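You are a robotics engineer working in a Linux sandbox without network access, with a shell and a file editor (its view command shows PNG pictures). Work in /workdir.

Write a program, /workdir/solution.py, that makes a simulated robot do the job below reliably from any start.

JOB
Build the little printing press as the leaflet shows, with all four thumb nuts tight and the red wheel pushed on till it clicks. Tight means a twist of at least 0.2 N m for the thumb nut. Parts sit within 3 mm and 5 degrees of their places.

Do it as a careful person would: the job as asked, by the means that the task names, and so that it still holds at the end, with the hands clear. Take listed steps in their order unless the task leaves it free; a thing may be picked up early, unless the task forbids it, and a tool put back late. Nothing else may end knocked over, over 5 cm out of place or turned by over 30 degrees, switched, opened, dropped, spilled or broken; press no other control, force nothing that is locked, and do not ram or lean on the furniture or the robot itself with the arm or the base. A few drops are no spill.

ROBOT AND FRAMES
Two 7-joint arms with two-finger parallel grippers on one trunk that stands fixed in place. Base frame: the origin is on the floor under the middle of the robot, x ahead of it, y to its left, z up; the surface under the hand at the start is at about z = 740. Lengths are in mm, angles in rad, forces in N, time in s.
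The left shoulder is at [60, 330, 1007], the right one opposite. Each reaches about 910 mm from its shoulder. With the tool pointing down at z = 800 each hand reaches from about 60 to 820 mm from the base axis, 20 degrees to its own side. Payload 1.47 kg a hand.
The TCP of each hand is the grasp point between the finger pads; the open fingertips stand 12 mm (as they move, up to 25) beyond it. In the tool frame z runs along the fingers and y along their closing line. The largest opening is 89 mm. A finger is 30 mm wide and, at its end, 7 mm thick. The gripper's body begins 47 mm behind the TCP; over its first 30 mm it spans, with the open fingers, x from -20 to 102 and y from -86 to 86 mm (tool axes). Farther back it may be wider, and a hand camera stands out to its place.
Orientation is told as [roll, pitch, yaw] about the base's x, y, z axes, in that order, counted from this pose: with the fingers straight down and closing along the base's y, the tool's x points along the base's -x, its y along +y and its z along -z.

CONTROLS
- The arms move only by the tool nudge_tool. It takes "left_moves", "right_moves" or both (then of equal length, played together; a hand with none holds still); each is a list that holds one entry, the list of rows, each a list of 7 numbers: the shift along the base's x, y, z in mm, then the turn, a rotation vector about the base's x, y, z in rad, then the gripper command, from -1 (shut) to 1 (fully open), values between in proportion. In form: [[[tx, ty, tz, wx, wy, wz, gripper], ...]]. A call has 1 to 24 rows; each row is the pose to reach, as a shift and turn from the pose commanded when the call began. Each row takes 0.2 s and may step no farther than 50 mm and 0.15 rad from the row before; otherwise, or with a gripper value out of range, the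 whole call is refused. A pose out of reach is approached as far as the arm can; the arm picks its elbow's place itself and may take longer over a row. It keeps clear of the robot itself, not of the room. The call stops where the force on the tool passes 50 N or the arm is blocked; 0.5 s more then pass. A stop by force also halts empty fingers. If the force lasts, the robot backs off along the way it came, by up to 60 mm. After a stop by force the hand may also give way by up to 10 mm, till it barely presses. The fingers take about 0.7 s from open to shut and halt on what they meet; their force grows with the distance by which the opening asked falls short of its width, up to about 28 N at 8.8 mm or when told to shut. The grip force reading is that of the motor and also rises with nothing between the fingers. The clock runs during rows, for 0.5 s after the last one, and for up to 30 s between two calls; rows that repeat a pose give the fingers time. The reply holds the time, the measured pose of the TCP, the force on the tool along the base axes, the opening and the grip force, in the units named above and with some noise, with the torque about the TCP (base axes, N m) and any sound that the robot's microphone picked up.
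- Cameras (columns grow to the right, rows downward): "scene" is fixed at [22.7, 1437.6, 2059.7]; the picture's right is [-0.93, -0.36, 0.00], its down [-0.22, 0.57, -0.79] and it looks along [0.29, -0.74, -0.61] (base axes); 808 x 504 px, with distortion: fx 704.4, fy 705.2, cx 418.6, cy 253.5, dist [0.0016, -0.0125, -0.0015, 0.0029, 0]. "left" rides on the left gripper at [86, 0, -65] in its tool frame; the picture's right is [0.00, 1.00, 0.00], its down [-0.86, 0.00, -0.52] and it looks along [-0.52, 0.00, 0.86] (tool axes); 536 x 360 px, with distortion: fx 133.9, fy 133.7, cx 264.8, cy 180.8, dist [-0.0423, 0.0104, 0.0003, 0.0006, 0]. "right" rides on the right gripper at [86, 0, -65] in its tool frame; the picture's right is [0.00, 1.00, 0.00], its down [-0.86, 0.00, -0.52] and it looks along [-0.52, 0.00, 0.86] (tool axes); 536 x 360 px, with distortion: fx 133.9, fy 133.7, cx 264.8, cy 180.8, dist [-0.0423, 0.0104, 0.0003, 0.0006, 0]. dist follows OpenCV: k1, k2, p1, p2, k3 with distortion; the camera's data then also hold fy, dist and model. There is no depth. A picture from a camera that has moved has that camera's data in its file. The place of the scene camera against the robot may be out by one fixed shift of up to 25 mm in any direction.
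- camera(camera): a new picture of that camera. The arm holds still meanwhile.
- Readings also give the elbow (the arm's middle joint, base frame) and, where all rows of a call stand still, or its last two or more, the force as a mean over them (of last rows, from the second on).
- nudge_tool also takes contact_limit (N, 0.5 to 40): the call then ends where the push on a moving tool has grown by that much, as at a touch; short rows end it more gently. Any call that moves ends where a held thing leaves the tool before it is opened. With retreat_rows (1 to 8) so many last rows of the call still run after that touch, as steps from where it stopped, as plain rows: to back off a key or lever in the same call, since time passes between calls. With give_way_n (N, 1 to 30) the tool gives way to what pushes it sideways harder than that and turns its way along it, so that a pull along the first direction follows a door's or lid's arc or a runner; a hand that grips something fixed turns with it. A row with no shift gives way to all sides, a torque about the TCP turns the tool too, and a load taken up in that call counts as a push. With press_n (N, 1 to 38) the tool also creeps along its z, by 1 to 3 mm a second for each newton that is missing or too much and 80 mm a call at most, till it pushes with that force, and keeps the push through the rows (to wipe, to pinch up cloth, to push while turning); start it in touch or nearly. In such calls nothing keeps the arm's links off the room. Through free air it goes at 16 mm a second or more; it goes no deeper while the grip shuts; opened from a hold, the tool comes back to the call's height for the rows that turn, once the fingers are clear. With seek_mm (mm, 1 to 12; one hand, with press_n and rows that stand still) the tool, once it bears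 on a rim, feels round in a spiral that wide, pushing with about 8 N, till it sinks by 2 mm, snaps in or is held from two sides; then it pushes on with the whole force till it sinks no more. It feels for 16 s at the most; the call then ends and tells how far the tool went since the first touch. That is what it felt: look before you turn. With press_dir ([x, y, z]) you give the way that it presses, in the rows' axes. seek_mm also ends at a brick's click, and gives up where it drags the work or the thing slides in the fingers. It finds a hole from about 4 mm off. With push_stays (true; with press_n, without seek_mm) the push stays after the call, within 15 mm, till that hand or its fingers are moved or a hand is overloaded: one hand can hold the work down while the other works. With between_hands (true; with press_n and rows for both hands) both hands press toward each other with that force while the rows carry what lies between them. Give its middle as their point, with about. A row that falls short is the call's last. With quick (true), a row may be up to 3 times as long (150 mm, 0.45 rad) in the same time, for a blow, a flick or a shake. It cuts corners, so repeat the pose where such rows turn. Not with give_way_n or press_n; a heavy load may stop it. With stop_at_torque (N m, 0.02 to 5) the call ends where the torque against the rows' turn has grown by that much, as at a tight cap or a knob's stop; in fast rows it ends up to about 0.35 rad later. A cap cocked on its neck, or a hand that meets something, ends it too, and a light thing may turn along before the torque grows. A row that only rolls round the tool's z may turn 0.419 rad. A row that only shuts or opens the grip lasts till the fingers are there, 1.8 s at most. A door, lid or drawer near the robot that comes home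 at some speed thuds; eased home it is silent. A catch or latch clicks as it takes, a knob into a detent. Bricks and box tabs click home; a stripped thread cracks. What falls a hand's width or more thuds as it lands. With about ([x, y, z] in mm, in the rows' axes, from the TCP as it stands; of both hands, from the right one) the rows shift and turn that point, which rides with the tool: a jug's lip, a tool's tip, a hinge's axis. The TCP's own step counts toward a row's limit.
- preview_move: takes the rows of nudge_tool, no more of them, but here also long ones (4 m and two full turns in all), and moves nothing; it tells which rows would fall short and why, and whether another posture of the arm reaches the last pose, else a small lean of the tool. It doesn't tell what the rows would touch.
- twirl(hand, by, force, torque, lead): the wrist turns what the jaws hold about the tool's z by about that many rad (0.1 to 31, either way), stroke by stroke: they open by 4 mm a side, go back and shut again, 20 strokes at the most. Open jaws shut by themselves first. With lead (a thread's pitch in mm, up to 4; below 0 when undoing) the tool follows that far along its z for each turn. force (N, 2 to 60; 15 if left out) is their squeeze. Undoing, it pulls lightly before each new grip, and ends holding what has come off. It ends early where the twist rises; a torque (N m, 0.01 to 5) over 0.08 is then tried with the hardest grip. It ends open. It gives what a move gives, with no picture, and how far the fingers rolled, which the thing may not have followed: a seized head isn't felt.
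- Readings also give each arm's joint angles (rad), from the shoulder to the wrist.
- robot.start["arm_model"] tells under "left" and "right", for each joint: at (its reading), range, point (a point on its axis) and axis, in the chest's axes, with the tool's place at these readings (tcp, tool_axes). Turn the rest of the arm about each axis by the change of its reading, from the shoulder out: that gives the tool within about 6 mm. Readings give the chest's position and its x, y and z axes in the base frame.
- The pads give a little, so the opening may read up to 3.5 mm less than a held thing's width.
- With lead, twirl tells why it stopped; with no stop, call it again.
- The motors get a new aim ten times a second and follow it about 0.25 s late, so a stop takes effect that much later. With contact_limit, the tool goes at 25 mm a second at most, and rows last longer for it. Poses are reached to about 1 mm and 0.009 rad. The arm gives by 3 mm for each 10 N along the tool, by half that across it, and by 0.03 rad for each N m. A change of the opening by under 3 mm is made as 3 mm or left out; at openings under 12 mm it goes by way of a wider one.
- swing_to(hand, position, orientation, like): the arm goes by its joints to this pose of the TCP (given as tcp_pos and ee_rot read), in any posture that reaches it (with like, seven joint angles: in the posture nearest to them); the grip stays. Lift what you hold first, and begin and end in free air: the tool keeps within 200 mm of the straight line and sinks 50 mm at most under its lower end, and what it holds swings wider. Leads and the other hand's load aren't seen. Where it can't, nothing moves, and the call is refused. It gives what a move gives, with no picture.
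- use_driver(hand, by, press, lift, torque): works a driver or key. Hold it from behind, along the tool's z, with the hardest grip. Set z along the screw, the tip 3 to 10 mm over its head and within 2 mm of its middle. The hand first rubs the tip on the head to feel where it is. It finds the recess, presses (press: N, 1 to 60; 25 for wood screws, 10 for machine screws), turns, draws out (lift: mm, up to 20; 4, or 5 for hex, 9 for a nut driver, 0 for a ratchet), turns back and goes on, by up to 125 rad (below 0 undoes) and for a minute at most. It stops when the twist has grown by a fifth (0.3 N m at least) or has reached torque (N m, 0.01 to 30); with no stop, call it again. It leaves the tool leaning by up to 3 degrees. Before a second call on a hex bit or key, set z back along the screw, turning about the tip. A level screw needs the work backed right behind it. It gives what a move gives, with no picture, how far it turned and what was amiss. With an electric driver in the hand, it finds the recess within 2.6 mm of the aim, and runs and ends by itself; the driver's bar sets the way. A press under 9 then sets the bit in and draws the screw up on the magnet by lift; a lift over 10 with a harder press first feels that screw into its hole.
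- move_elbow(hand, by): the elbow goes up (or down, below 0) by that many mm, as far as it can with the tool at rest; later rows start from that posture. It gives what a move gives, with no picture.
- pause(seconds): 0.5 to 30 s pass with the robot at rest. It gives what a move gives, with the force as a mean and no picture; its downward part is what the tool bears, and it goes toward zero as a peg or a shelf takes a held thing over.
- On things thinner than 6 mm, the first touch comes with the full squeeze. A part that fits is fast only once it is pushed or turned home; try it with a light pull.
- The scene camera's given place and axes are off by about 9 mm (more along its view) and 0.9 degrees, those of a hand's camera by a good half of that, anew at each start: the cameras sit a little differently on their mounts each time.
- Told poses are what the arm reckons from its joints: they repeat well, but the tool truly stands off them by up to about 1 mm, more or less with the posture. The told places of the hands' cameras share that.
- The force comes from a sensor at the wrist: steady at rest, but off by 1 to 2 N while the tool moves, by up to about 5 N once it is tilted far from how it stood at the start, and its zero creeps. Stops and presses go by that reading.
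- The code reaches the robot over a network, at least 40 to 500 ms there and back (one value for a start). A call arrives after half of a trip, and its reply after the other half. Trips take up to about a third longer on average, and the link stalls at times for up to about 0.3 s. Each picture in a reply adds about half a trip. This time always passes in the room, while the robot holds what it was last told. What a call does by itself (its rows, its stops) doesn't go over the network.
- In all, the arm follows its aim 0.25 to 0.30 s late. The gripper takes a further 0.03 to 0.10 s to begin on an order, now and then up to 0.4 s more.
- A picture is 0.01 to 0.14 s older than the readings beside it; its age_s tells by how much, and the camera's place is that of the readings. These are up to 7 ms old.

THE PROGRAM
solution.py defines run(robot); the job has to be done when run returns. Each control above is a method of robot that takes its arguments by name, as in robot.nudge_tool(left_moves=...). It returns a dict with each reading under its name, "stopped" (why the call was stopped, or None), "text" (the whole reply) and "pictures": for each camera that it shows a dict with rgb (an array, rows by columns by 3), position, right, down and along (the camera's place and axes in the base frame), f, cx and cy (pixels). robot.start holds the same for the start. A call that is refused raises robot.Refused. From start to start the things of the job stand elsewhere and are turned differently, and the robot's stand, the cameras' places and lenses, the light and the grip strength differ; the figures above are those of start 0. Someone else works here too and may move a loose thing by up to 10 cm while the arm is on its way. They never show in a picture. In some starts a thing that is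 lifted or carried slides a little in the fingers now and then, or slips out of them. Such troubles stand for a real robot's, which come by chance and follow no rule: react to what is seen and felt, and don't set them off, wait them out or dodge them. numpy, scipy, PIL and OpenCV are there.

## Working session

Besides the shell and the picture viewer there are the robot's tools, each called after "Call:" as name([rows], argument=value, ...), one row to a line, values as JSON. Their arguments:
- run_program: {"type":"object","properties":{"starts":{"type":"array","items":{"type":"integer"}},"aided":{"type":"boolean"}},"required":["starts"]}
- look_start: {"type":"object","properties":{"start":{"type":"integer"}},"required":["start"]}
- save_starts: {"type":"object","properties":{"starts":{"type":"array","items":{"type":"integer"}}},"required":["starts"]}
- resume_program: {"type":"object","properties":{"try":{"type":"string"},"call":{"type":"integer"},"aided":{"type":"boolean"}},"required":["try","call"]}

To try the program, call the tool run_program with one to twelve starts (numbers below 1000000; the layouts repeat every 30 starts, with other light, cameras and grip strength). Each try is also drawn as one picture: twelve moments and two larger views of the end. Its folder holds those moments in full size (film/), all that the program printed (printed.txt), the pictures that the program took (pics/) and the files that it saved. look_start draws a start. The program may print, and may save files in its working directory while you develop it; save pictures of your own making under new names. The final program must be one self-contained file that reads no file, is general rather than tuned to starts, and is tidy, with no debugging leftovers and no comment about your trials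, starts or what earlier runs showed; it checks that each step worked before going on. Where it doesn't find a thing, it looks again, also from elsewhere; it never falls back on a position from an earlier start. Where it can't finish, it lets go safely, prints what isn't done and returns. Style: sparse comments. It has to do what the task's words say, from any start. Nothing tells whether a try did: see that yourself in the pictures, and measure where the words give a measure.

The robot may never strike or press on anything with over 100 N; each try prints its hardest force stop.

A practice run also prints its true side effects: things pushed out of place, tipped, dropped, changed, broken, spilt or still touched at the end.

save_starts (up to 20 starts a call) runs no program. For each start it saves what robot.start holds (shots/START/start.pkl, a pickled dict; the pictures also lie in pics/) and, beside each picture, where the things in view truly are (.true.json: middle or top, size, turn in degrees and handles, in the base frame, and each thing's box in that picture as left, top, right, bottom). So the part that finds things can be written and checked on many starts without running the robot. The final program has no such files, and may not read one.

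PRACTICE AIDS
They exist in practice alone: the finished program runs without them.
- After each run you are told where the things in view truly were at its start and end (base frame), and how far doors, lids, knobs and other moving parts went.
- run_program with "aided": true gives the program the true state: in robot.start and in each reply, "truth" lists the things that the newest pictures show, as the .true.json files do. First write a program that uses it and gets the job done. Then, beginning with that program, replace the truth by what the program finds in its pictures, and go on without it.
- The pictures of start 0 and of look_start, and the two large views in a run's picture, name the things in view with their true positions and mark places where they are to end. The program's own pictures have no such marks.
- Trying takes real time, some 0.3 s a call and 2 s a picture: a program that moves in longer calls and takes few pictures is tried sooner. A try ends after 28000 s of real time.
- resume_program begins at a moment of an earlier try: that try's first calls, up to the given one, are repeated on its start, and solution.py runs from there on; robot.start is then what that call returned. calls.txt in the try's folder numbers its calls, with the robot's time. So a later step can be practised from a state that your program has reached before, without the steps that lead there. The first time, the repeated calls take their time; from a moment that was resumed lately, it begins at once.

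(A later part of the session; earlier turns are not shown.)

```bash
cd /workdir/dev; cat src/f_find.py src/g_plan.py src/h_rig.py
```

```text
# ---------------------------------------------------------------- finding things

def likeness(S, T, views, others):
    """The mean odds of the right colours over what should show of S at T, and how many pixels that is."""
    aims = S.low + (S.high - S.low) * (np.arange(500)[:, None] * vec(0.8192, 0.6710, 0.5497) % 1)
    total = count = 1e-6
    for view in views:
        eye = apply(inv(T), view.T[:3, 3])
        rays = unit(aims - eye)
        reach, piece, _ = S.cast(eye, rays)
        P, stuff = apply(T, eye + rays[piece >= 0] * reach[piece >= 0, None]), S.stuff[piece[piece >= 0]]
        area = np.abs(unit(S.middle - eye)) @ ((S.high - S.low).prod() / (S.high - S.low))
        weight = view.density(P) * ~view.hidden(P, others) * area / len(aims)
        for name in view.odds.keys() & set(stuff):
            i = stuff == name
            total += view.sample(view.odds[name], view.pixels(P[None, i]))[0] @ weight[i]
            count += weight[i].sum()
    return total / count, count


def match(S, poses, views, masks, reach, step):
    """That one of the poses, shifted along the table by up to `reach`, whose silhouettes cover the best colours."""
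    centre = apply(poses[0], S.middle)
    n, m = int(1.5 * S.radius / step) + 1, int(reach / step)
    line = np.arange(-n - m, n + m + 1) * step
    grid = centre + np.stack(np.meshgrid(line, line, [0], indexing="ij"), -1)[:, :, 0]
    stuffs = sorted(views[0].odds.keys() & set(S.stuff))
    ends = np.cumsum([2 * rings.shape[1] for rings, _ in S.pieces])[:-1]
    scores = np.zeros((len(poses), 2 * m + 1, 2 * m + 1))
    for view, mask in zip(views, masks):
        eye, uv = view.T[:3, 3], view.pixels(grid)
        maps = [view.sample(view.odds[stuff] * mask, uv, cv2.BORDER_CONSTANT) for stuff in stuffs]
        weight = (eye[2] - centre[2]) / np.linalg.norm(eye - centre) ** 2
        for score, T in zip(scores, poses):
            P = apply(T, S.corners)
            P = eye + (P - eye) * (eye[2] - centre[2]) / np.maximum(eye[2] - P[:, 2:], 10)
            canvas = np.zeros((2 * n + 1,) * 2, np.uint8)
            for points, stuff in zip(np.split((P - centre)[:, 1::-1] / step + n, ends), S.stuff):
                paint(canvas, points, stuffs.index(stuff) + 1 if stuff in stuffs else 0)
            for k, image in enumerate(maps):
                score += weight * cv2.matchTemplate(image, np.float32(canvas == k + 1), cv2.TM_CCORR)
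    k, i, j = np.unravel_index(scores.argmax(), scores.shape)
    return shifted(poses[k], vec(i - m, j - m, 0) * step)


def best_views(S, T, views, others, most=6):
    P = apply(T, S.probes[::len(S.probes) // 25])
    worth = [np.sum(view.density(P) * ~view.hidden(P, others)) for view in views]
    return [views[k] for k in np.argsort(worth)[::-1][:most] if worth[k] > 0.1 * max(worth)]


def turned(S, T, angles):
    return [nudged(T, vec(0, 0, 0, 0, 0, a), S.middle) for a in angles]


def locate(S, poses, views, masks, reach):
    """A coarse match, then a finer one about it."""
    step = max(S.radius / 18, 1.5)
    T = match(S, poses, views, masks, reach, step)
    return match(S, turned(S, T, np.radians([0, -8, -4, 4, 8])), views, masks, 2 * step, step / 2)


def peaks(stuff, grid, size, views, masks):
    """Places on this grid where the pictures agree on a colour, the likeliest first."""
    total, seen = 0.0, 0.0
    for view, mask in zip(views, masks):
        uv, weight = view.pixels(grid), np.sqrt(view.density(grid))
        total += weight * view.sample(view.odds[stuff] * mask, uv)
        seen += weight * view.sample(mask, uv)
    score = cv2.GaussianBlur(total / (seen + 0.25 * np.sqrt(len(views))), (0, 0), size / 12)
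    while score.max() > 0.15:
        place = grid.reshape(-1, 3)[score.argmax()]
        score[np.linalg.norm(grid - place, axis=2) < 1.3 * size] = 0
        yield place


def bareness(S, T, views, others):
    """What share of the table round about S looks bare."""
    a = np.arange(24) * np.pi / 12
    u, P = np.c_[np.cos(a), np.sin(a), 0 * a], apply(T, S.corners)
    ring = np.vstack([P[(P @ u.T).argmax(0)] + u * d for d in (7, 16)]) * (1, 1, 0) + TABLE * EZ
    bare = count = 1e-6
    for view in views:
        weight = view.density(ring) * ~view.hidden(ring, [(S, T), *others])
        bare += weight @ (view.sample(view.odds["table"], view.pixels(ring[None]))[0] > 0)
        count += weight.sum()
    return bare / count


def find_frame(views):
    masks = [view.uncovered([]) for view in views]
    for x, y, _ in itertools.islice(peaks("green", table_grid(3.0, TABLE + 70), 120, views, masks), 4):
        F = locate(FRAME, turned(FRAME, flat(x, y, TABLE), np.radians(range(-80, 90, 10))), views, masks, 90)
        colour, pixels = likeness(FRAME, F, views, [])
        if colour > 1.3 and pixels > 1000:
            return F
    return None


def rested(kind, T):
    """T put level on the table or on the part's rest, where it is nearly so."""
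    for R, shelf in itertools.product([np.eye(3), *kind.tips], (kind.shelf, 0)):
        lean = np.cross(T[:3, :3] @ R[2], EZ)
        even = nudged(T, np.r_[0, 0, 0, lean], kind.solid.middle)
        even[2, 3] = kind.lying(R, shelf)[2, 3]
        if T[2, :3] @ R[2] > np.cos(0.06) and abs(even[2, 3] - T[2, 3]) < 4:
            return even
    return T


def examine(kind, T, views, others, doubt=1.0):
    """Fits a loose part; gives its pose and a mark, which is above nil if it is really there."""
    S, views = kind.solid, best_views(kind.solid, T, views, others)
    sway = doubt * (0.01 + kind.shelf / 160)
    T, _, _ = settle(S, T, views, [4, 4, doubt * (1 + kind.shelf / 3), sway, sway, 0.1], (7, 4, 3, 2)[kind is not BED:], others)
    T, support, _ = settle(S, rested(kind, T), views, [2, 2, 0.3, 0.003, 0.003, 0.03], (2, 1.5), others)
    colour, pixels = likeness(S, T, views, others)
    return T, min(support - 0.3, 0.3 * (colour - 0.5), pixels / 40 - 1)


def discover(kind, wanted, views, others, F, tipped):
    """The likeliest parts of this kind in the pictures, with their marks."""
    S, found, others = kind.solid, [], list(others)
    masks = {view: view.uncovered(others) for view in views}
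    grid = table_grid(3.0, kind.lying(np.eye(3), kind.shelf)[2, 3] + S.middle[2], F[1, 3], 690, F[0, 3] + 290)
    ways = [kind.lying(np.eye(3), kind.shelf)] + [kind.lying(R) for R in kind.tips if tipped]

    def vacant(p, margin):
        return all(B.distance(apply(inv(TB), p[None]), 20) > margin for B, TB in others)

    places = (p for p in peaks(kind.stuff, grid, max(kind.width, 20), views, masks.values()) if vacant(p, 4))
    for place in itertools.islice(places, wanted + 4):
        options = []
        for way in ways:
            T = shifted(way, place * (1, 1, 0))
            near = best_views(S, T, views, others)
            span = 360 if way is not ways[0] else 180 if kind is not NUT else 1
            for flip in (0, 180)[:1 + (way is ways[0] and kind in (DRIVE, WHEEL))] if near else ():
                yaws = np.radians(np.arange(0, span, 12) + flip - 84 * (kind is not NUT))
                rough = locate(S, turned(S, T, yaws), near, [masks[view] for view in near], max(0.8 * S.radius, 14))
                fit, mark = examine(kind, rough, views, others)
                options.append((mark + 0.2 * likeness(S, fit, near, others)[0] - 0.02 * bool(flip), mark, fit, near))
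        if options:
            _, mark, T, near = max(options, key=lambda option: option[0])
            mark -= max(0, 0.6 - bareness(S, T, near, others))
            if mark > 0 and vacant(apply(T, S.middle), 0):
                found.append((mark, T))
                others.append((S, T))
                masks.update({view: mask * view.uncovered([(S, T)]) for view, mask in masks.items()})
        if sum(mark > 0.2 for mark, _ in found) >= wanted:
            break
    return sorted(found, key=lambda find: -find[0])


# ---------------------------------------------------------------- choosing grasps

def over(tool, height):
    """The tool raised as nearly straight up as may be with the part staying midway between the fingers."""
    return shifted(tool, height * unit(EZ - tool[2, 1] * tool[:3, 1]))


def blocked(tools, gap, obstacles):
    """Which of these tool poses put a corner of the hand into the table or an obstacle."""
    corners = gripper(round(gap))[0].corners
    P = np.einsum("nij,kj->nki", tools[:, :3, :3], corners[corners[:, 2] > -115]) + tools[:, None, :3, 3]
    hit = P[..., 2] < TABLE + 1.4
    for B, TB in obstacles:
        if len(P) and np.linalg.norm(tools[0, :3, 3] - apply(TB, B.middle)) < B.radius + 230:
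            Q = apply(inv(TB), P)
            near = np.all((Q > B.low) & (Q < B.high), -1) & ~hit.any(1)[:, None]
            hit[near] = B.distances(Q[near]) < 1.4
    return hit.any(1)


class Stop:
    """All ways for one arm to stand at a part, to take it or to leave it; checked as they are asked for."""

    def __init__(self, arm, thing, T, obstacles, rise=None, way=EZ, drop=0):
        self.arm, self.thing, self.obstacles, self.rise, self.way, self.drop = arm, thing, obstacles, rise, way, drop
        self.kind = kind = thing.kind
        self.parts = T @ kind.turns
        self.tools = tools = self.parts @ kind.holds[:, None]
        lifted = tools.copy()
        lifted[..., :3, 3] += way * (rise or HOVER)
        stretch = np.maximum(arm.stretch(tools), arm.stretch(lifted))
        lean = np.arccos(np.clip(-tools[..., 2, 2], -1, 1))
        inward = np.sum(tools[..., :2, 0] * unit(arm.shoulder[:2] - tools[..., :2, 3]), -1)
        self.cost = lean ** 2 + 0.3 * lean + 0.01 * np.maximum(stretch - REACH + 20, 0) + 2 * np.maximum(inward - 0.9, 0)
        self.cost[(stretch > REACH) | (lean > 1.15) | (kind.penalties[:, None] >= ROUGH) & (drop > 0)] = np.inf
        for width in set(kind.widths):
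            g, v = np.nonzero(np.isfinite(self.cost) & (kind.widths[:, None] == width))
            hit = blocked(tools[g, v] + pose(way * drop) - np.eye(4), width + 9, obstacles)
            self.cost[g[hit], v[hit]] = np.inf
        self.checked, self.detail = np.zeros(self.cost.shape, bool), np.zeros(self.cost.shape)

    def check(self, g, v):
        """Checks one way; like ways that aren't checked yet then count as less hopeful."""
        if not self.kind.fits(g):
            self.cost[g] = np.inf
            return 0
        tool, width = self.tools[g, v], self.kind.grasps[g][1]
        extra, detail = (self.leaving if self.rise else self.taking)(tool, width)
        unlike = np.abs(self.tools - tool)
        turn, same = unlike[..., :3, :3].max((2, 3)), ~self.checked & (unlike.max((2, 3)) < 1e-3)
        self.cost[same] += extra
        self.checked[same], self.detail[same] = True, detail
        self.cost[~self.checked] += 0.002 + 0.3 * min(extra, 0.3) * np.exp(-(turn[~self.checked] / 0.2) ** 2)
        return 1

    def room(self, gap, *tools):
        least = 5.0
        for T in tools:
            if least > 1.4:
                least = min(least, clearance([(gripper(round(gap))[0], T)], self.obstacles, 5))
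        return least

    def taking(self, tool, width):
        room = self.room(width, tool, shifted(tool, 15 * EZ))
        if room > 1.4:
            for spare in (24, 16, 10):
                wide = self.room(width + spare, *(over(tool, d) for d in (0, 20, 38, HOVER)))
                if wide > (3.5 if spare > 10 else 2):
                    if self.arm.upright(tool, self.obstacles) is not None:
                        return 0.01 * (24 - spare) + 0.04 * (10 - room - wide), width + spare
                    break
        return np.inf, 0

    def leaving(self, seated, width):
        drops = [d for d in (0, 2, 4, 6, 8, 10, 12, 14, 16, 19, 22, 28, 36, 46, 56, 66) if d <= self.drop]
        if self.room(width + 9, shifted(seated, self.way * self.drop)) > 1.4:
            for drop in drops:
                tool = shifted(seated, self.way * drop)
                room = self.room(width + 9, tool, tool @ flat(0, 0, -18))
                if room > (2.4 if drop < self.drop else 1.4):
                    room = min(room, self.room(width, *(shifted(seated, self.way * h) for h in np.linspace(drop, self.rise, 3))))
                    if room > 1.4 and self.arm.upright(tool, self.obstacles) is not None:
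                        return 0.02 * drop + 0.04 * (5 - room), drop
        return np.inf, 0


class Plan:
    def __init__(self, source, target, g, v, w):
        self.arm, (self.hold, self.width, _) = source.arm, source.kind.grasps[g]
        self.thing, self.turn, self.gap = source.thing, source.kind.turns[v], source.detail[g, v]
        self.goal, self.drop, self.rise, self.way = target.parts[w], target.detail[g, w], target.rise, target.way


def best_plan(pairs, patience=600):
    """A cheap grasp that works at both stops of one of these pairs, or None."""
    while patience > 0:
        totals = np.array([a.cost.min(1) + b.cost.min(1) + a.kind.penalties for a, b in pairs])
        if not np.isfinite(totals.min()):
            break
        k, g = np.unravel_index(totals.argmin(), totals.shape)
        a, b = pairs[k]
        v, w = a.cost[g].argmin(), b.cost[g].argmin()
        if not a.checked[g, v]:
            patience -= a.check(g, v)
        elif not b.checked[g, w]:
            patience -= b.check(g, w)
        else:
            return Plan(a, b, g, v, w)
    return None


# ---------------------------------------------------------------- moving and looking about the table

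class Rig:
    """The robot and what it knows of the table."""

    def __init__(self, robot):
        self.robot, self.reading = robot, dict(robot.start)
        self.arms = [Arm(self, hand) for hand in HANDS]
        self.F, self.things, self.rests, self.busy = None, [], [], None
        self.lost, self.fallen = {}, set()

    def call(self, name, **arguments):
        try:
            reply = getattr(self.robot, name)(**arguments)
        except self.robot.Refused as refusal:
            raise Trouble(f"the robot refused: {refusal}")
        self.reading.update({"heard": None, **reply})
        return reply

    def look(self, arm):
        return View(self.call("camera", camera=arm.hand)["pictures"][arm.hand], arm)

    def loose(self, kind):
        return [t for t in self.things if t.kind is kind and t.seat is None]

    def solids(self, *but):
        return [(FRAME, self.F), (BACKDROP, self.F)] + [(t.solid, t.T) for t in self.things if t not in but]

    def obstacles(self, *but):
        return self.solids(*but) + self.rests if self.F is not None else []

    def parking(self, arm):
        return tool_pose(vec(360, 470 * arm.side, 1030, 0, 0, 1.57 * arm.side))

    def park(self):
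        if self.busy:
            self.travel(self.busy, self.parking(self.busy), hold=0)
        self.busy = None

    def travel(self, arm, goal, gap=None, hold=2):
        """Goes through free air to `goal`: straight where the arm stays well placed, else by its joints, high up."""
        if self.busy is not arm:
            self.park()
        self.busy, load = arm, arm.load
        body = [(gripper(round(max(arm.gap, gap or 0)))[0], np.eye(4))] + ([(load.solid, load.hold)] if load else [])
        obstacles = self.obstacles(load)
        route = arm.route(arm.T, arm.q, goal, body, obstacles)
        upright = arm.upright(goal)
        if route is None or upright is not None and np.abs(route[1] - upright)[:6].max() > (1.0 if load else 0.6):
            here, there = (tool_pose(arm.raised(stance(T), 1030)) for T in (arm.T, goal))
            start = arm.upright(there)
            up = arm.route(arm.T, arm.q, here, body, obstacles)
            down = start is not None and arm.route(there, start, goal, body, obstacles)
            if up and down:
                if not arm.send(up[0]):
                    raise Trouble("the arm was stopped on its way up")
                arm.swing(there)
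                route = arm.route(arm.T, arm.q, goal, body, obstacles) or down
        if route is None:
            raise Trouble("there is no free way")
        if not arm.send(route[0] + [goal] * max(hold, not route[0]), gap):
            raise Trouble("the arm was stopped on its way")

    def tour(self, arm, stances):
        """Pictures from those of these stances that the arm gets to."""
        for s in stances:
            try:
                self.travel(arm, tool_pose(arm.raised(vec(*s), 0)), OPEN)
            except Trouble:
                continue
            yield self.look(arm)

    def round_trip(self, arm, shift=0):
        (x, y), s = self.F[:2, 3] + shift, arm.side
        return list(self.tour(arm, [
            (520, y + 330 * s, 990, 0, 0, 0.7 * s), (x - 20, y + 10 * s, 935, 0, 0, (0.45 if y * s < 230 else 0.9) * s),
            (x - 10, y, 935, 0, 0, 1.57 * s), (x + 20, y, 935, 0, -0.4, 3.14 * s),
            (x + 30, y + 280 * s, 960, 0, -0.5, 3.14 * s), (450, y + 230 * s, 960, 0, -0.5, 3.14 * s)]))

    def survey(self):
        """Finds the frame, sets the hand cameras right by it, and finds the parts."""
        views = [View(self.reading["pictures"][arm.hand], arm) for arm in self.arms]
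        for arm in self.arms:
            arm.swing(self.parking(arm))
        self.F = find_frame(views)
        for arm, y in itertools.product(self.arms, (0, 250)):
            if self.F is None:
                self.F = find_frame(list(self.tour(arm, [(480, y * arm.side, 1100, 0, 0, a * arm.side) for a in (0.7, 1.57)])))
        if self.F is None:
            raise Trouble("the frame was not found")
        views, fits = [], []
        for arm in self.arms:
            own = self.round_trip(arm)
            if len(own) < 3:
                raise Trouble("the frame can't be looked at")
            F, _ = calibrate(own, self.F, (14, 10, 8, 6, 4, 3))
            F, support = calibrate(own, F, (2, 1.5, 1.5))
            views += own
            fits.append((support - 0.002 * np.linalg.norm(F[:3, 3] - arm.shoulder), F))
        self.F = max(fits, key=lambda fit: fit[0])[1]
        self.scan(views)

    def scan(self, views, kinds=None):
        """Forgets the loose parts that these pictures show to be gone, and looks in them for the missing ones."""
        for thing in [t for t in self.things if t.seat is None]:
            colour, pixels = likeness(thing.solid, thing.T, views, self.solids(thing))
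            if pixels > 100 and colour < -0.3:
                self.forget(thing)
        for kind in kinds or (WHEEL, BED, TOP, GUIDE, DRIVE, BRIDGE, WHITE, NUT, BRONZE):
            wanted = len(kind.seats) - sum(t.kind is kind for t in self.things)
            for _, T in discover(kind, wanted, views, self.solids(), self.F, kind in self.fallen)[:wanted] if wanted else ():
                self.things.append(Thing(kind, T))
                if kind.rest and kind not in self.lost:
                    self.rests.append((kind.rest, flat(T[0, 3], T[1, 3], TABLE, heading(T))))

    def forget(self, thing):
        self.things.remove(thing)
        self.lost[thing.kind] = thing.middle

    def search(self, kind):
        """Looks for a part of this kind: where one was last seen, then all over the table."""
        if kind in self.lost:
            x, y, _ = self.lost[kind]
            arm = min(self.arms, key=lambda a: abs(y - a.shoulder[1]) - 150 * (a is self.busy))
            views, s = [], arm.side
            for view in self.tour(arm, [(x, y, 940, 0, 0, 1.57 * s), (x - 70, y + 60 * s, 940, 0, 0, 0.7 * s),
                                        (x - 20, y - 70 * s, 940, 0, -0.2, 2.6 * s)]):
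                views.append(view)
                if len(views) > 1:
                    self.scan(views)
                    if self.loose(kind):
                        return
        self.fallen.add(kind)
        for shift in (vec(0, 0), vec(60, -110), vec(-80, 110)):
            self.scan([view for arm in sorted(self.arms, key=lambda a: a is not self.busy) for view in self.round_trip(arm, shift)])
            if self.loose(kind):
                return
        raise Stuck(f"no {kind.name} was found")
```

```bash
cd /workdir/dev; cat src/i_job.py; cat src/e0_colours.py | cut -c1-200
```

```text
# ---------------------------------------------------------------- handling parts

class Builder(Rig):
    def __init__(self, robot):
        super().__init__(robot)
        self.open = [(kind, seat) for kind in KINDS for seat in range(len(kind.seats))]

    def seat_pose(self, kind, seat, F=None):
        return (self.F if F is None else F) @ flat(*kind.seats[seat])

    def sources(self, things):
        return [Stop(arm, t, t.T, self.obstacles(t)) for t in things for arm in self.arms]

    def plan_mount(self, sources, seat):
        kind = sources[0].kind
        goal = shifted(self.seat_pose(kind, seat), kind.way * kind.short)
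        obstacles = self.obstacles(*self.loose(kind))
        targets = {arm: Stop(arm, sources[0].thing, goal, obstacles, kind.rise, kind.way, kind.drop) for arm in self.arms}
        return best_plan([(source, targets[source.arm]) for source in sources]), targets

    def free_spots(self, thing, near):
        """Level places on the table with room all round for this part and the fingers, the nearest first."""
        grid = table_grid(30.0, TABLE + 6, self.F[1, 3], 480, self.F[0, 3]).reshape(-1, 3)
        room = np.min([S.distances(apply(inv(T), grid)) for S, T in self.obstacles(thing)], 0)
        room = np.minimum(room, grid[:, 0] - 270) - thing.solid.radius
        cost = np.linalg.norm(grid[:, :2] - near, axis=1) + 6 * np.maximum(70 - room, 0)
        return [grid[k] * (1, 1, 0) for k in np.argsort(cost) if room[k] > 15]

    def plan_shift(self, sources, targets=None):
        """A plan to lay a part where, and so that, it can be taken for its seat; or at least nearer to upright."""
        kind = sources[0].kind
        for R in [np.eye(3)] + kind.tips:
            for source in sorted(sources, key=lambda source: source.cost.min()):
                thing = source.thing
                if np.isinf(source.cost.min()) or R[2, 2] < min(0.9, thing.T[2, 2] + 0.5):
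                    continue
                obstacles = self.obstacles(thing)
                spots = self.free_spots(thing, vec(420, 0))
                for spot, yaw in itertools.product(spots[:12:6], (0, np.pi / 2)):
                    T = flat(*spot, yaw) @ kind.lying(R)
                    plan = best_plan([(source, Stop(source.arm, thing, T, obstacles, 20))])
                    if plan and (R[2, 2] < 0.9 or not targets
                                 or best_plan([(Stop(a, thing, T, obstacles), targets[a]) for a in self.arms])):
                        return plan
        return None

    def take(self, plan, lift=28):
        """Looks at the part from close by, pinches it and lifts it."""
        arm, thing = plan.arm, plan.thing
        kind, grasp = thing.kind, plan.turn @ plan.hold
        self.travel(arm, over(thing.T @ grasp, HOVER), plan.gap)
        view = self.look(arm)
        if thing.seat is None:
            T, mark = examine(kind, thing.T, [view], self.solids(thing), 0.3)
            if mark < 0:
                self.forget(thing)
                self.scan([view])
                raise Trouble(f"the {kind.name} is not where it was")
            (shift, turn), thing.T = apart(T @ grasp, thing.T @ grasp), T
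            if shift > 6 or turn > 0.15:
                raise Trouble(f"the {kind.name} lies otherwise")
        tool = thing.T @ grasp
        arm.line(over(tool, 22))
        if arm.creep(tool, 6) < 3:
            arm.jaws(0)
        if arm.asked or abs(arm.gap - plan.width) > 2:
            arm.jaws(plan.gap)
            arm.line(over(tool, HOVER))
            if thing.seat is None:
                self.forget(thing)
            raise Trouble(f"the {kind.name} was missed")
        thing.hold = shifted(inv(plan.hold), (inv(arm.T) @ tool)[:3, 3] * (1, 0, 1))
        arm.load, thing.width = thing, arm.gap
        if lift and not arm.line(shifted(arm.T, lift * EZ), pace=0.25, hold=0):
            raise Trouble(f"the {kind.name} is caught")

    def sight_load(self, arm, view):
        """Finds how the part sits between the fingers, where it may have slid."""
        thing, camera = arm.load, inv(view.T) @ arm.T
        S, others, droop = thing.solid, self.solids(thing), 0.04 if thing.kind is BED else 0.004

        def fit(sag, sigma, reaches):
            hold = shifted(thing.hold, -sag * arm.T[2, :3])
            pivot = apply(inv(hold), vec(0, 0, fingertip(thing.width) - 5))
            d, support, _ = align(S, [view], lambda x, k: camera @ nudged(hold, x, pivot), sigma, reaches, others)
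            return support, nudged(hold, d, pivot)

        support, hold = fit(0, [1.5, 0.5, 0.7, droop, 0.012, 0.004], (3, 2, 1.5, 1.5))
        slid = max((fit(sag, [4, 0.5, 4, 3 * droop, 0.2, 0.01], (9, 6, 4, 3, 2, 1.5)) for sag in (0, 6)), key=lambda f: f[0])
        moved = np.linalg.norm(apply(slid[1], S.corners) - apply(hold, S.corners), axis=1).max()
        if slid[0] > support + (0.08 if moved > 2.5 else 0.3):
            support, hold = slid
        thing.hold, thing.T = hold, arm.T @ hold
        return support

    def sight_frame(self, view):
        """The frame as this picture shows it, which shares the picture's errors with the parts in it."""
        return settle(FRAME, self.F, [view], [1, 1, 0.7, 0.002, 0.002, 0.004], (3, 2, 1.5, 1.5), self.solids()[2:])[0]

    def feel_in(self, arm, tool, start, end):
        """Slides the load from `start` to `end` along its way, feeling about where it is held up; gives the last aim."""
        kind = arm.load.kind
        way, offsets = kind.way, iter(kind.offsets)
        side, base, deepest, height, eased = np.zeros(3), np.zeros(3), start, start, False
        arm.send([shifted(tool, way * start)] * 3)
        idle = arm.force
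        for attempt in range(len(kind.offsets) + 12):
            arm.creep(shifted(tool, side + way * end), 8 if height < kind.drop else 4)
            offset, push = (arm.T - tool)[:3, 3], arm.force - idle
            height, push = offset @ way, push - way * (push @ way)
            if height < end + (3.2 if end < 0 else 1) or attempt > 4 and height < kind.drop - 8:
                return shifted(tool, side)
            if height < deepest - 3:
                base, deepest, offsets, eased = side, height, iter(kind.offsets), False
            if np.linalg.norm(push) > 2 and not eased:
                side = offset - way * height + 0.2 * push
            elif (step := next(offsets, None)) is not None:
                side = base + step
            else:
                break
            eased = np.linalg.norm(push) > 2 and not eased
            arm.send([shifted(tool, side + way * (height + 3))] * 2)
        arm.line(shifted(tool, side + way * start), pace=0.25)
        raise Trouble(f"the {kind.name} does not go in")

    def set_in(self, plan, seat):
        """Brings the held part to its seat, slides it in and lets go."""
        arm, thing, kind, way = plan.arm, plan.thing, plan.thing.kind, plan.way
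        for attempt in range(3):
            self.travel(arm, shifted(plan.goal, way * plan.rise) @ inv(thing.hold))
            view = self.look(arm)
            self.sight_load(arm, view)
            goal = self.sight_frame(view) @ inv(self.F) @ plan.goal
            tool = goal @ inv(thing.hold)
            if apart(tool, plan.goal @ plan.hold)[0] > 12 or arm.follow(arm.q, [shifted(tool, way * plan.rise)]) is None \
                    or clearance([(gripper(round(thing.width + 7))[0], shifted(tool, way * plan.drop))], self.obstacles(thing), 1) < 0:
                raise Trouble(f"the {kind.name} has slid in the fingers")
            arm.line(shifted(tool, way * plan.rise))
            try:
                if kind is BED:
                    tilted = nudged(tool, np.r_[0, 0, 0, 0.04 * goal[:3, 0] * -1], thing.hold[:3, 3])
                    arm.line(shifted(tilted, way * plan.rise))
                    tool = shifted(tool, (self.feel_in(arm, tilted, plan.rise, 5) - tilted)[:3, 3])
                    if arm.creep(shifted(tool, -1.5 * way), 6) > 3:
                        arm.line(shifted(tilted, way * 5), shifted(tilted, way * plan.rise), pace=0.25)
                        raise Trouble("the bed does not go down")
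                else:
                    tool = self.feel_in(arm, tool, plan.rise, plan.drop or -1.5)
                break
            except Trouble:
                arm.check_load()
                if attempt == 2:
                    raise
        self.let_go(arm, way)
        thing.T, thing.seat = goal if kind is NUT else plan.goal, seat

    def let_go(self, arm, way=EZ):
        width = arm.load.width
        arm.jaws(width + 9)
        clear = arm.T @ flat(0, 0, -18)
        arm.line(clear, tool_pose(arm.raised(stance(shifted(clear, 25 * way)), 0)), pace=0.5, hold=2)

    def set_down(self, arm, T):
        """Lays the held part on the table."""
        thing = arm.load
        self.travel(arm, shifted(T, 20 * EZ) @ inv(thing.hold))
        self.sight_load(arm, self.look(arm))
        if apart(thing.T, T)[1] > 0.5:
            T = pose(T[:3, 3], thing.T[:3, :3])
        tool = T @ inv(thing.hold)
        arm.line(shifted(tool, 15 * EZ))
        arm.creep(shifted(tool, -5 * EZ))
        thing.T = rested(thing.kind, arm.T @ thing.hold)
        self.let_go(arm)

    def plan_push(self, thing, point):
        """An arm and a tool pose with a corner of the shut fingertips at this point of a seated part."""
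        way, options = thing.kind.way, []
        for arm, lean, swing, sign in itertools.product(self.arms, np.radians(range(-65, 66, 5)), (0, 0.35, -0.35), (0, np.pi)):
            R = rot(EZ * swing) @ rot(EY * lean) @ DOWN @ rot(EZ * sign)
            tool = pose(point - R @ vec(-15 * np.sign(R[:, 0] @ way), 0, fingertip(0)), R)
            if lean and R[:, 2] @ way < -0.7 and arm.stretch(tool) < REACH - 4:
                inward = R[:2, 0] @ unit(arm.shoulder[:2] - point[:2])
                options.append((abs(lean) + abs(swing) + 0.3 * (arm is not self.busy) + 3 * max(inward - 0.7, 0), arm, tool))
        for _, arm, tool in sorted(options, key=lambda option: option[0]):
            hand = gripper(0)[0]
            if clearance([(hand, tool)], self.obstacles(thing), 3) > 1.5 and arm.upright(tool, self.obstacles()) is not None \
                    and clearance([(hand, shifted(tool, 4 * way))], self.obstacles(), 3) > 1.5:
                return arm, tool
        raise Stuck(f"the {thing.kind.name} can't be pushed home")

    def push_home(self, thing):
        """Pushes a white bearing down, or the wheel on till it clicks, with the shut fingertips."""
        kind, way = thing.kind, thing.kind.way
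        home = self.seat_pose(kind, thing.seat)
        arm, tool = self.plan_push(thing, apply(home, kind.knob))
        self.travel(arm, shifted(tool, 25 * way), 0)
        idle, clicked = arm.force, False
        arm.creep(shifted(tool, -2 * way), 5)
        for _ in range(30):
            left, push = (arm.T - tool)[:3, 3] @ way, (arm.force - idle) @ way
            clicked = clicked or self.reading["heard"] is not None
            if clicked or push > (48 if kind is WHEEL else 8 if left < 1.5 else 20) or left < -4:
                break
            arm.send([shifted(arm.T, -way)] * 3)
        arm.line(shifted(arm.T, 25 * way), pace=0.3)
        if abs(left) > 2.5 or kind is WHEEL and not clicked:
            raise Trouble(f"the {kind.name} does not go home")
        thing.T = home

    def recover(self):
        """Frees the hands after a step has gone wrong."""
        for arm in self.arms:
            thing = arm.load
            if thing:
                thing.T, thing.seat = arm.T @ thing.hold, None
                if arm.gap < 4:
                    arm.load = None
                    self.forget(thing)
                    self.fallen.add(thing.kind)
                else:
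                    thing.width = arm.gap
                    spot = self.free_spots(thing, thing.T[:2, 3])[0]
                    R = max([np.eye(3)] + thing.kind.tips, key=lambda R: R[2] @ thing.T[2, :3])
                    even = nudged(thing.T, np.r_[0, 0, 0, np.cross(thing.T[:3, :3] @ R[2], EZ)], thing.solid.middle)
                    self.set_down(arm, shifted(thing.kind.lying(even[:3, :3]), spot))

    def shift(self, things, targets=None):
        """Moves one of these parts to a better place; False if none can be taken."""
        plan = self.plan_shift(self.sources(things), targets)
        if plan:
            self.take(plan)
            self.set_down(plan.arm, plan.goal)
        return plan is not None

    def clear_behind(self):
        """Fetches small parts from behind the frame, while there is still room for the hand."""
        for thing in list(self.things):
            x, y, _ = apply(inv(self.F), thing.middle)
            if not thing.kind.rest and 0 < x < 190 and abs(y) < 110:
                self.shift([thing])

    def mount(self, kind, seat):
        """Brings a part of this kind to this seat."""
        for _ in range(4):
            if not self.loose(kind):
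                self.search(kind)
            plan, targets = self.plan_mount(self.sources(self.loose(kind)), seat)
            if plan:
                self.take(plan)
                self.set_in(plan, seat)
                return self.confirm(plan.arm, plan.thing)
            if not self.shift(self.loose(kind), targets):
                break
        for thing in self.loose(kind):
            self.forget(thing)
        raise Trouble(f"no {kind.name} can be taken")

    def gauge(self, thing, views, sigma):
        """How a part that should be in its seat is off it, and how well it is seen there."""
        F = self.sight_frame(views[0])
        seat = F @ inv(self.F) @ thing.T
        others = [(S, F @ inv(self.F) @ T) for S, T in self.solids(thing)]
        fits = [settle(thing.solid, shifted(seat, thing.kind.way * h), views, sigma, (4, 3, 2, 1.5), others) for h in (0, 6)]
        T, support, _ = max(fits, key=lambda fit: fit[1] + 0.05 * (fit is fits[0]))
        return T[:3, 3] - seat[:3, 3], support, likeness(thing.solid, T, views, others)

    def confirm(self, arm, thing):
        self.gauge(thing, [self.look(arm)], [1, 2, 3, 0.02, 0.02, 0.02])

    # ------------------------------------------------------------ nuts and bed

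    def plan_stroke(self, nut):
        """The arm and the tool poses for the longest turn of this nut, as upright as may be."""
        obstacles, options = self.obstacles(nut), []
        home = self.seat_pose(NUT, nut.seat)[:3, 3]
        for lean in (0, 0.14, -0.14, 0.28, -0.28, 0.42, -0.42):
            R = rot(EY * lean) @ DOWN
            hold = pose(EZ * (3.5 + 12 * abs(lean)) - R[:, 2] * fingertip(24.8), R)
            tools = np.array([flat(*home, -a) @ hold for a in np.arange(45) * STEP])
            free = np.array([clearance([(gripper(32)[0], T)], obstacles, 3) > 1 for T in tools])
            for arm in self.arms:
                inward = np.sum(tools[:, :2, 0] * unit(arm.shoulder[:2] - tools[:, :2, 3]), 1)
                good = np.tile(free & (arm.stretch(tools) < REACH - 4) & (inward < 0.8), 2)
                for k in np.nonzero(good[:45])[0]:
                    run = np.arange(k, k + np.argmin(np.r_[good[k:k + 19], False])) % 45
                    options.append((8 * abs(lean) - len(run) + inward[run].max() + 2 * (arm is not self.busy), arm, tools[run]))
            if lean <= 0 and options and min(option[0] for option in options) < 8 * abs(lean) - 17.5:
                break
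        for _, arm, tools in sorted(options, key=lambda option: option[0])[:30]:
            q = arm.upright(tools[0], obstacles)
            if len(tools) > 5 and q is not None and arm.follow(q, tools, obstacles) is not None:
                return arm, [shifted(T, (nut.T[:3, 3] - home) * (1, 1, 0)) for T in tools]
        raise Stuck("a thumb nut is out of reach")

    def tighten(self, nut):
        """Runs the nut down its stud, stroke by stroke, and on till it takes a firm twist."""
        arm, stroke = self.plan_stroke(nut)
        axis, turned_by = nut.T[:3, 3], 0.0

        def sunk(T, angle):
            return shifted(T, EZ * max(NUT.short - 0.3 - PITCH * angle / (2 * np.pi), 0))

        def twisted():
            return arm.get("ft_torque")[2] + np.cross(arm.T[:3, 3] - axis, arm.force)[2] / 1000

        self.travel(arm, shifted(stroke[0], 28 * EZ), 33)
        if arm.creep(sunk(stroke[0], 0), 6) > 2.5:
            arm.back(30)
            raise Trouble("the fingers don't get down to the thumb nut")
        idle = twisted()
        arm.jaws(0)
        while turned_by < 10 * 2 * np.pi and abs(arm.gap - 24.8) < 2:
            if not arm.send([sunk(T, turned_by + STEP * k) for k, T in enumerate(stroke)][1:], stop_at_torque=0.12):
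                twists = []
                while len(twists) < 12 and apart(arm.T, stroke[-1])[1] > 0.05:
                    arm.send([nudged(arm.T, vec(0, 0, 0, 0, 0, -0.05), apply(inv(arm.T), axis))] * 3)
                    twists.append(twisted() - idle)
                    if twists[-1] > 0.3 or len(twists) == 12 and np.median(twists[-5:]) > 0.22:
                        arm.jaws(33)
                        arm.line(shifted(arm.T, 30 * EZ), hold=2)
                        nut.T = shifted(nut.T, -EZ * NUT.short)
                        return
            steps = min(int(apart(arm.T, stroke[0])[1] / STEP), len(stroke) - 1)
            turned_by += apart(arm.T, stroke[0])[1]
            back = [sunk(T, turned_by) for T in stroke[steps::-1] + stroke[:1] * 2]
            arm.send([arm.T] + back, [33] * len(back) + [0])
        arm.jaws(33)
        arm.line(shifted(arm.T, 30 * EZ))
        raise Trouble("the thumb nut does not get tight")

    def centre_bed(self):
        """Rolls the bed to the middle of the press, if it has run off."""
        bed = next(t for t in self.things if t.kind is BED)
        home = bed.T
        for _ in range(4):
            arm, (x, y) = min(self.arms, key=lambda a: abs(a.shoulder[1] - self.F[1, 3])), self.F[:2, 3]
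            views = list(self.tour(arm, [(x - 30, y, 940, 0, 0, 0.45 * arm.side)]))
            if not views:
                continue
            F = self.sight_frame(views[0])
            others = [(S, F @ inv(self.F) @ T) for S, T in self.solids(bed)]
            fits = [settle(bed.solid, shifted(F @ inv(self.F) @ home, EY * d), views, [0.5, 8, 0.5, 0.003, 0.003, 0.003], (6, 4, 2, 1.5), others)
                    for d in range(-24, 25, 8)]
            off = (max(fits, key=lambda fit: fit[1])[0] - F @ inv(self.F) @ home)[1, 3]
            bed.T = shifted(home, EY * off)
            if abs(off) < 1.2:
                return
            plan = best_plan([(source, source) for source in self.sources([bed])])
            if plan:
                self.take(plan, 0)
                plan.arm.line(shifted(plan.arm.T, -EY * off), pace=0.03, hold=2, contact_limit=20)
                self.let_go(plan.arm)
                bed.T = home
        raise Trouble("the bed does not stay in the middle")

    # ------------------------------------------------------------ the whole job

    def persist(self, step, *arguments):
        """Tries a step till it works."""
        for attempt in range(10):
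            try:
                self.recover()
                return step(*arguments)
            except Trouble as trouble:
                if attempt == 9:
                    raise Stuck(str(trouble))

    def seated(self, kind, seat):
        return next((t for t in self.things if t.kind is kind and t.seat == seat), None)

    def build(self):
        self.persist(self.survey)
        self.persist(self.clear_behind)
        while self.open:
            kind, seat = self.open[0]
            self.persist(self.mount, kind, seat)
            if kind is NUT:
                self.persist(self.tighten, self.seated(kind, seat))
            elif kind.knob is not None:
                self.persist(self.push_home, self.seated(kind, seat))
            self.open.pop(0)
        self.persist(self.centre_bed)


def run(robot):
    builder = Builder(robot)
    try:
        builder.build()
    except Stuck as reason:
        print(f"Not finished: {reason}.")
        print("Not done:", ", ".join(f"{kind.name} {seat + 1}" for kind, seat in builder.open) or "centring the bed")
    try:
        builder.persist(builder.park)
    except Stuck:
        print("The hands could not be cleared away.")


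# ---------------------------------------------------------------- colours

# A one-layer network: a pixel's colour against the table's (TONES), to the stuff that it shows (STUFFS).
TONES = np.float32([
    [0.28, -13.74, 0.84, 7.31, -4.84, -14.17, 13.42, 5.13, 14.43],
    [-6.74, -1.41, -1.34, 0.98, 1.16, 0.62, 5.26, -0.14, 1.22],
    [-0.48, -1.83, 2.50, 0.19, -2.35, -2.17, -2.03, -1.22, 5.67],
    [-0.91, 0.17, 1.36, 0.16, 0.34, -0.39, -0.71, -0.52, 0.75],
    [1.99, 0.60, -0.26, -2.05, -1.54, 0.13, 1.23, -1.78, 0.62],
])
STUFFS = {
    "table": [5.04, 3.78, 0.97, 1.63, -2.83, -0.08, 2.38, 0.10, 1.87, -5.01],
    "wood": [1.25, -1.09, -2.19, -6.05, 0.21, -2.17, -0.67, -0.45, 1.24, -3.36],
    "green": [1.53, -0.07, -0.36, 0.22, 1.56, 2.35, -3.69, 0.26, -1.90, 0.15],
    "red": [0.29, 2.07, -4.67, 5.07, -0.07, -4.20, -1.41, -3.60, 3.43, 0.86],
    "orange": [0.93, -4.13, 6.33, 1.96, -1.48, -0.23, 1.48, 1.86, 0.69, 0.01],
    "brown": [-0.59, -3.96, -3.14, -3.90, 0.45, 1.39, 0.75, 3.41, 2.57, -1.09],
    "yellow": [1.88, 2.93, 4.42, 0.08, 0.91, -4.08, -1.62, -3.34, -2.50, -0.25],
    "bronze": [2.58, -1.40, 4.25, -0.05, -1.66, -2.14, -1.37, -0.25, -2.54, 0.89],
    "white": [-0.18, 4.32, 0.11, 2.27, -2.05, 4.98, 2.08, 0.44, 1.03, -2.20],
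    "steel": [-3.16, -3.80, -3.02, -0.10, -0.65, 2.71, -0.30, -1.24, -0.92, 4.46],
    "black": [-3.07, 1.18, 0.66, -1.38, 3.89, 0.45, 1.71, -0.26, -2.01, 0.98],
    "rubber": [-6.50, 0.18, -3.36, 0.26, 1.69, 1.05, 0.58, 3.11, -0.98, 4.60],
}
```

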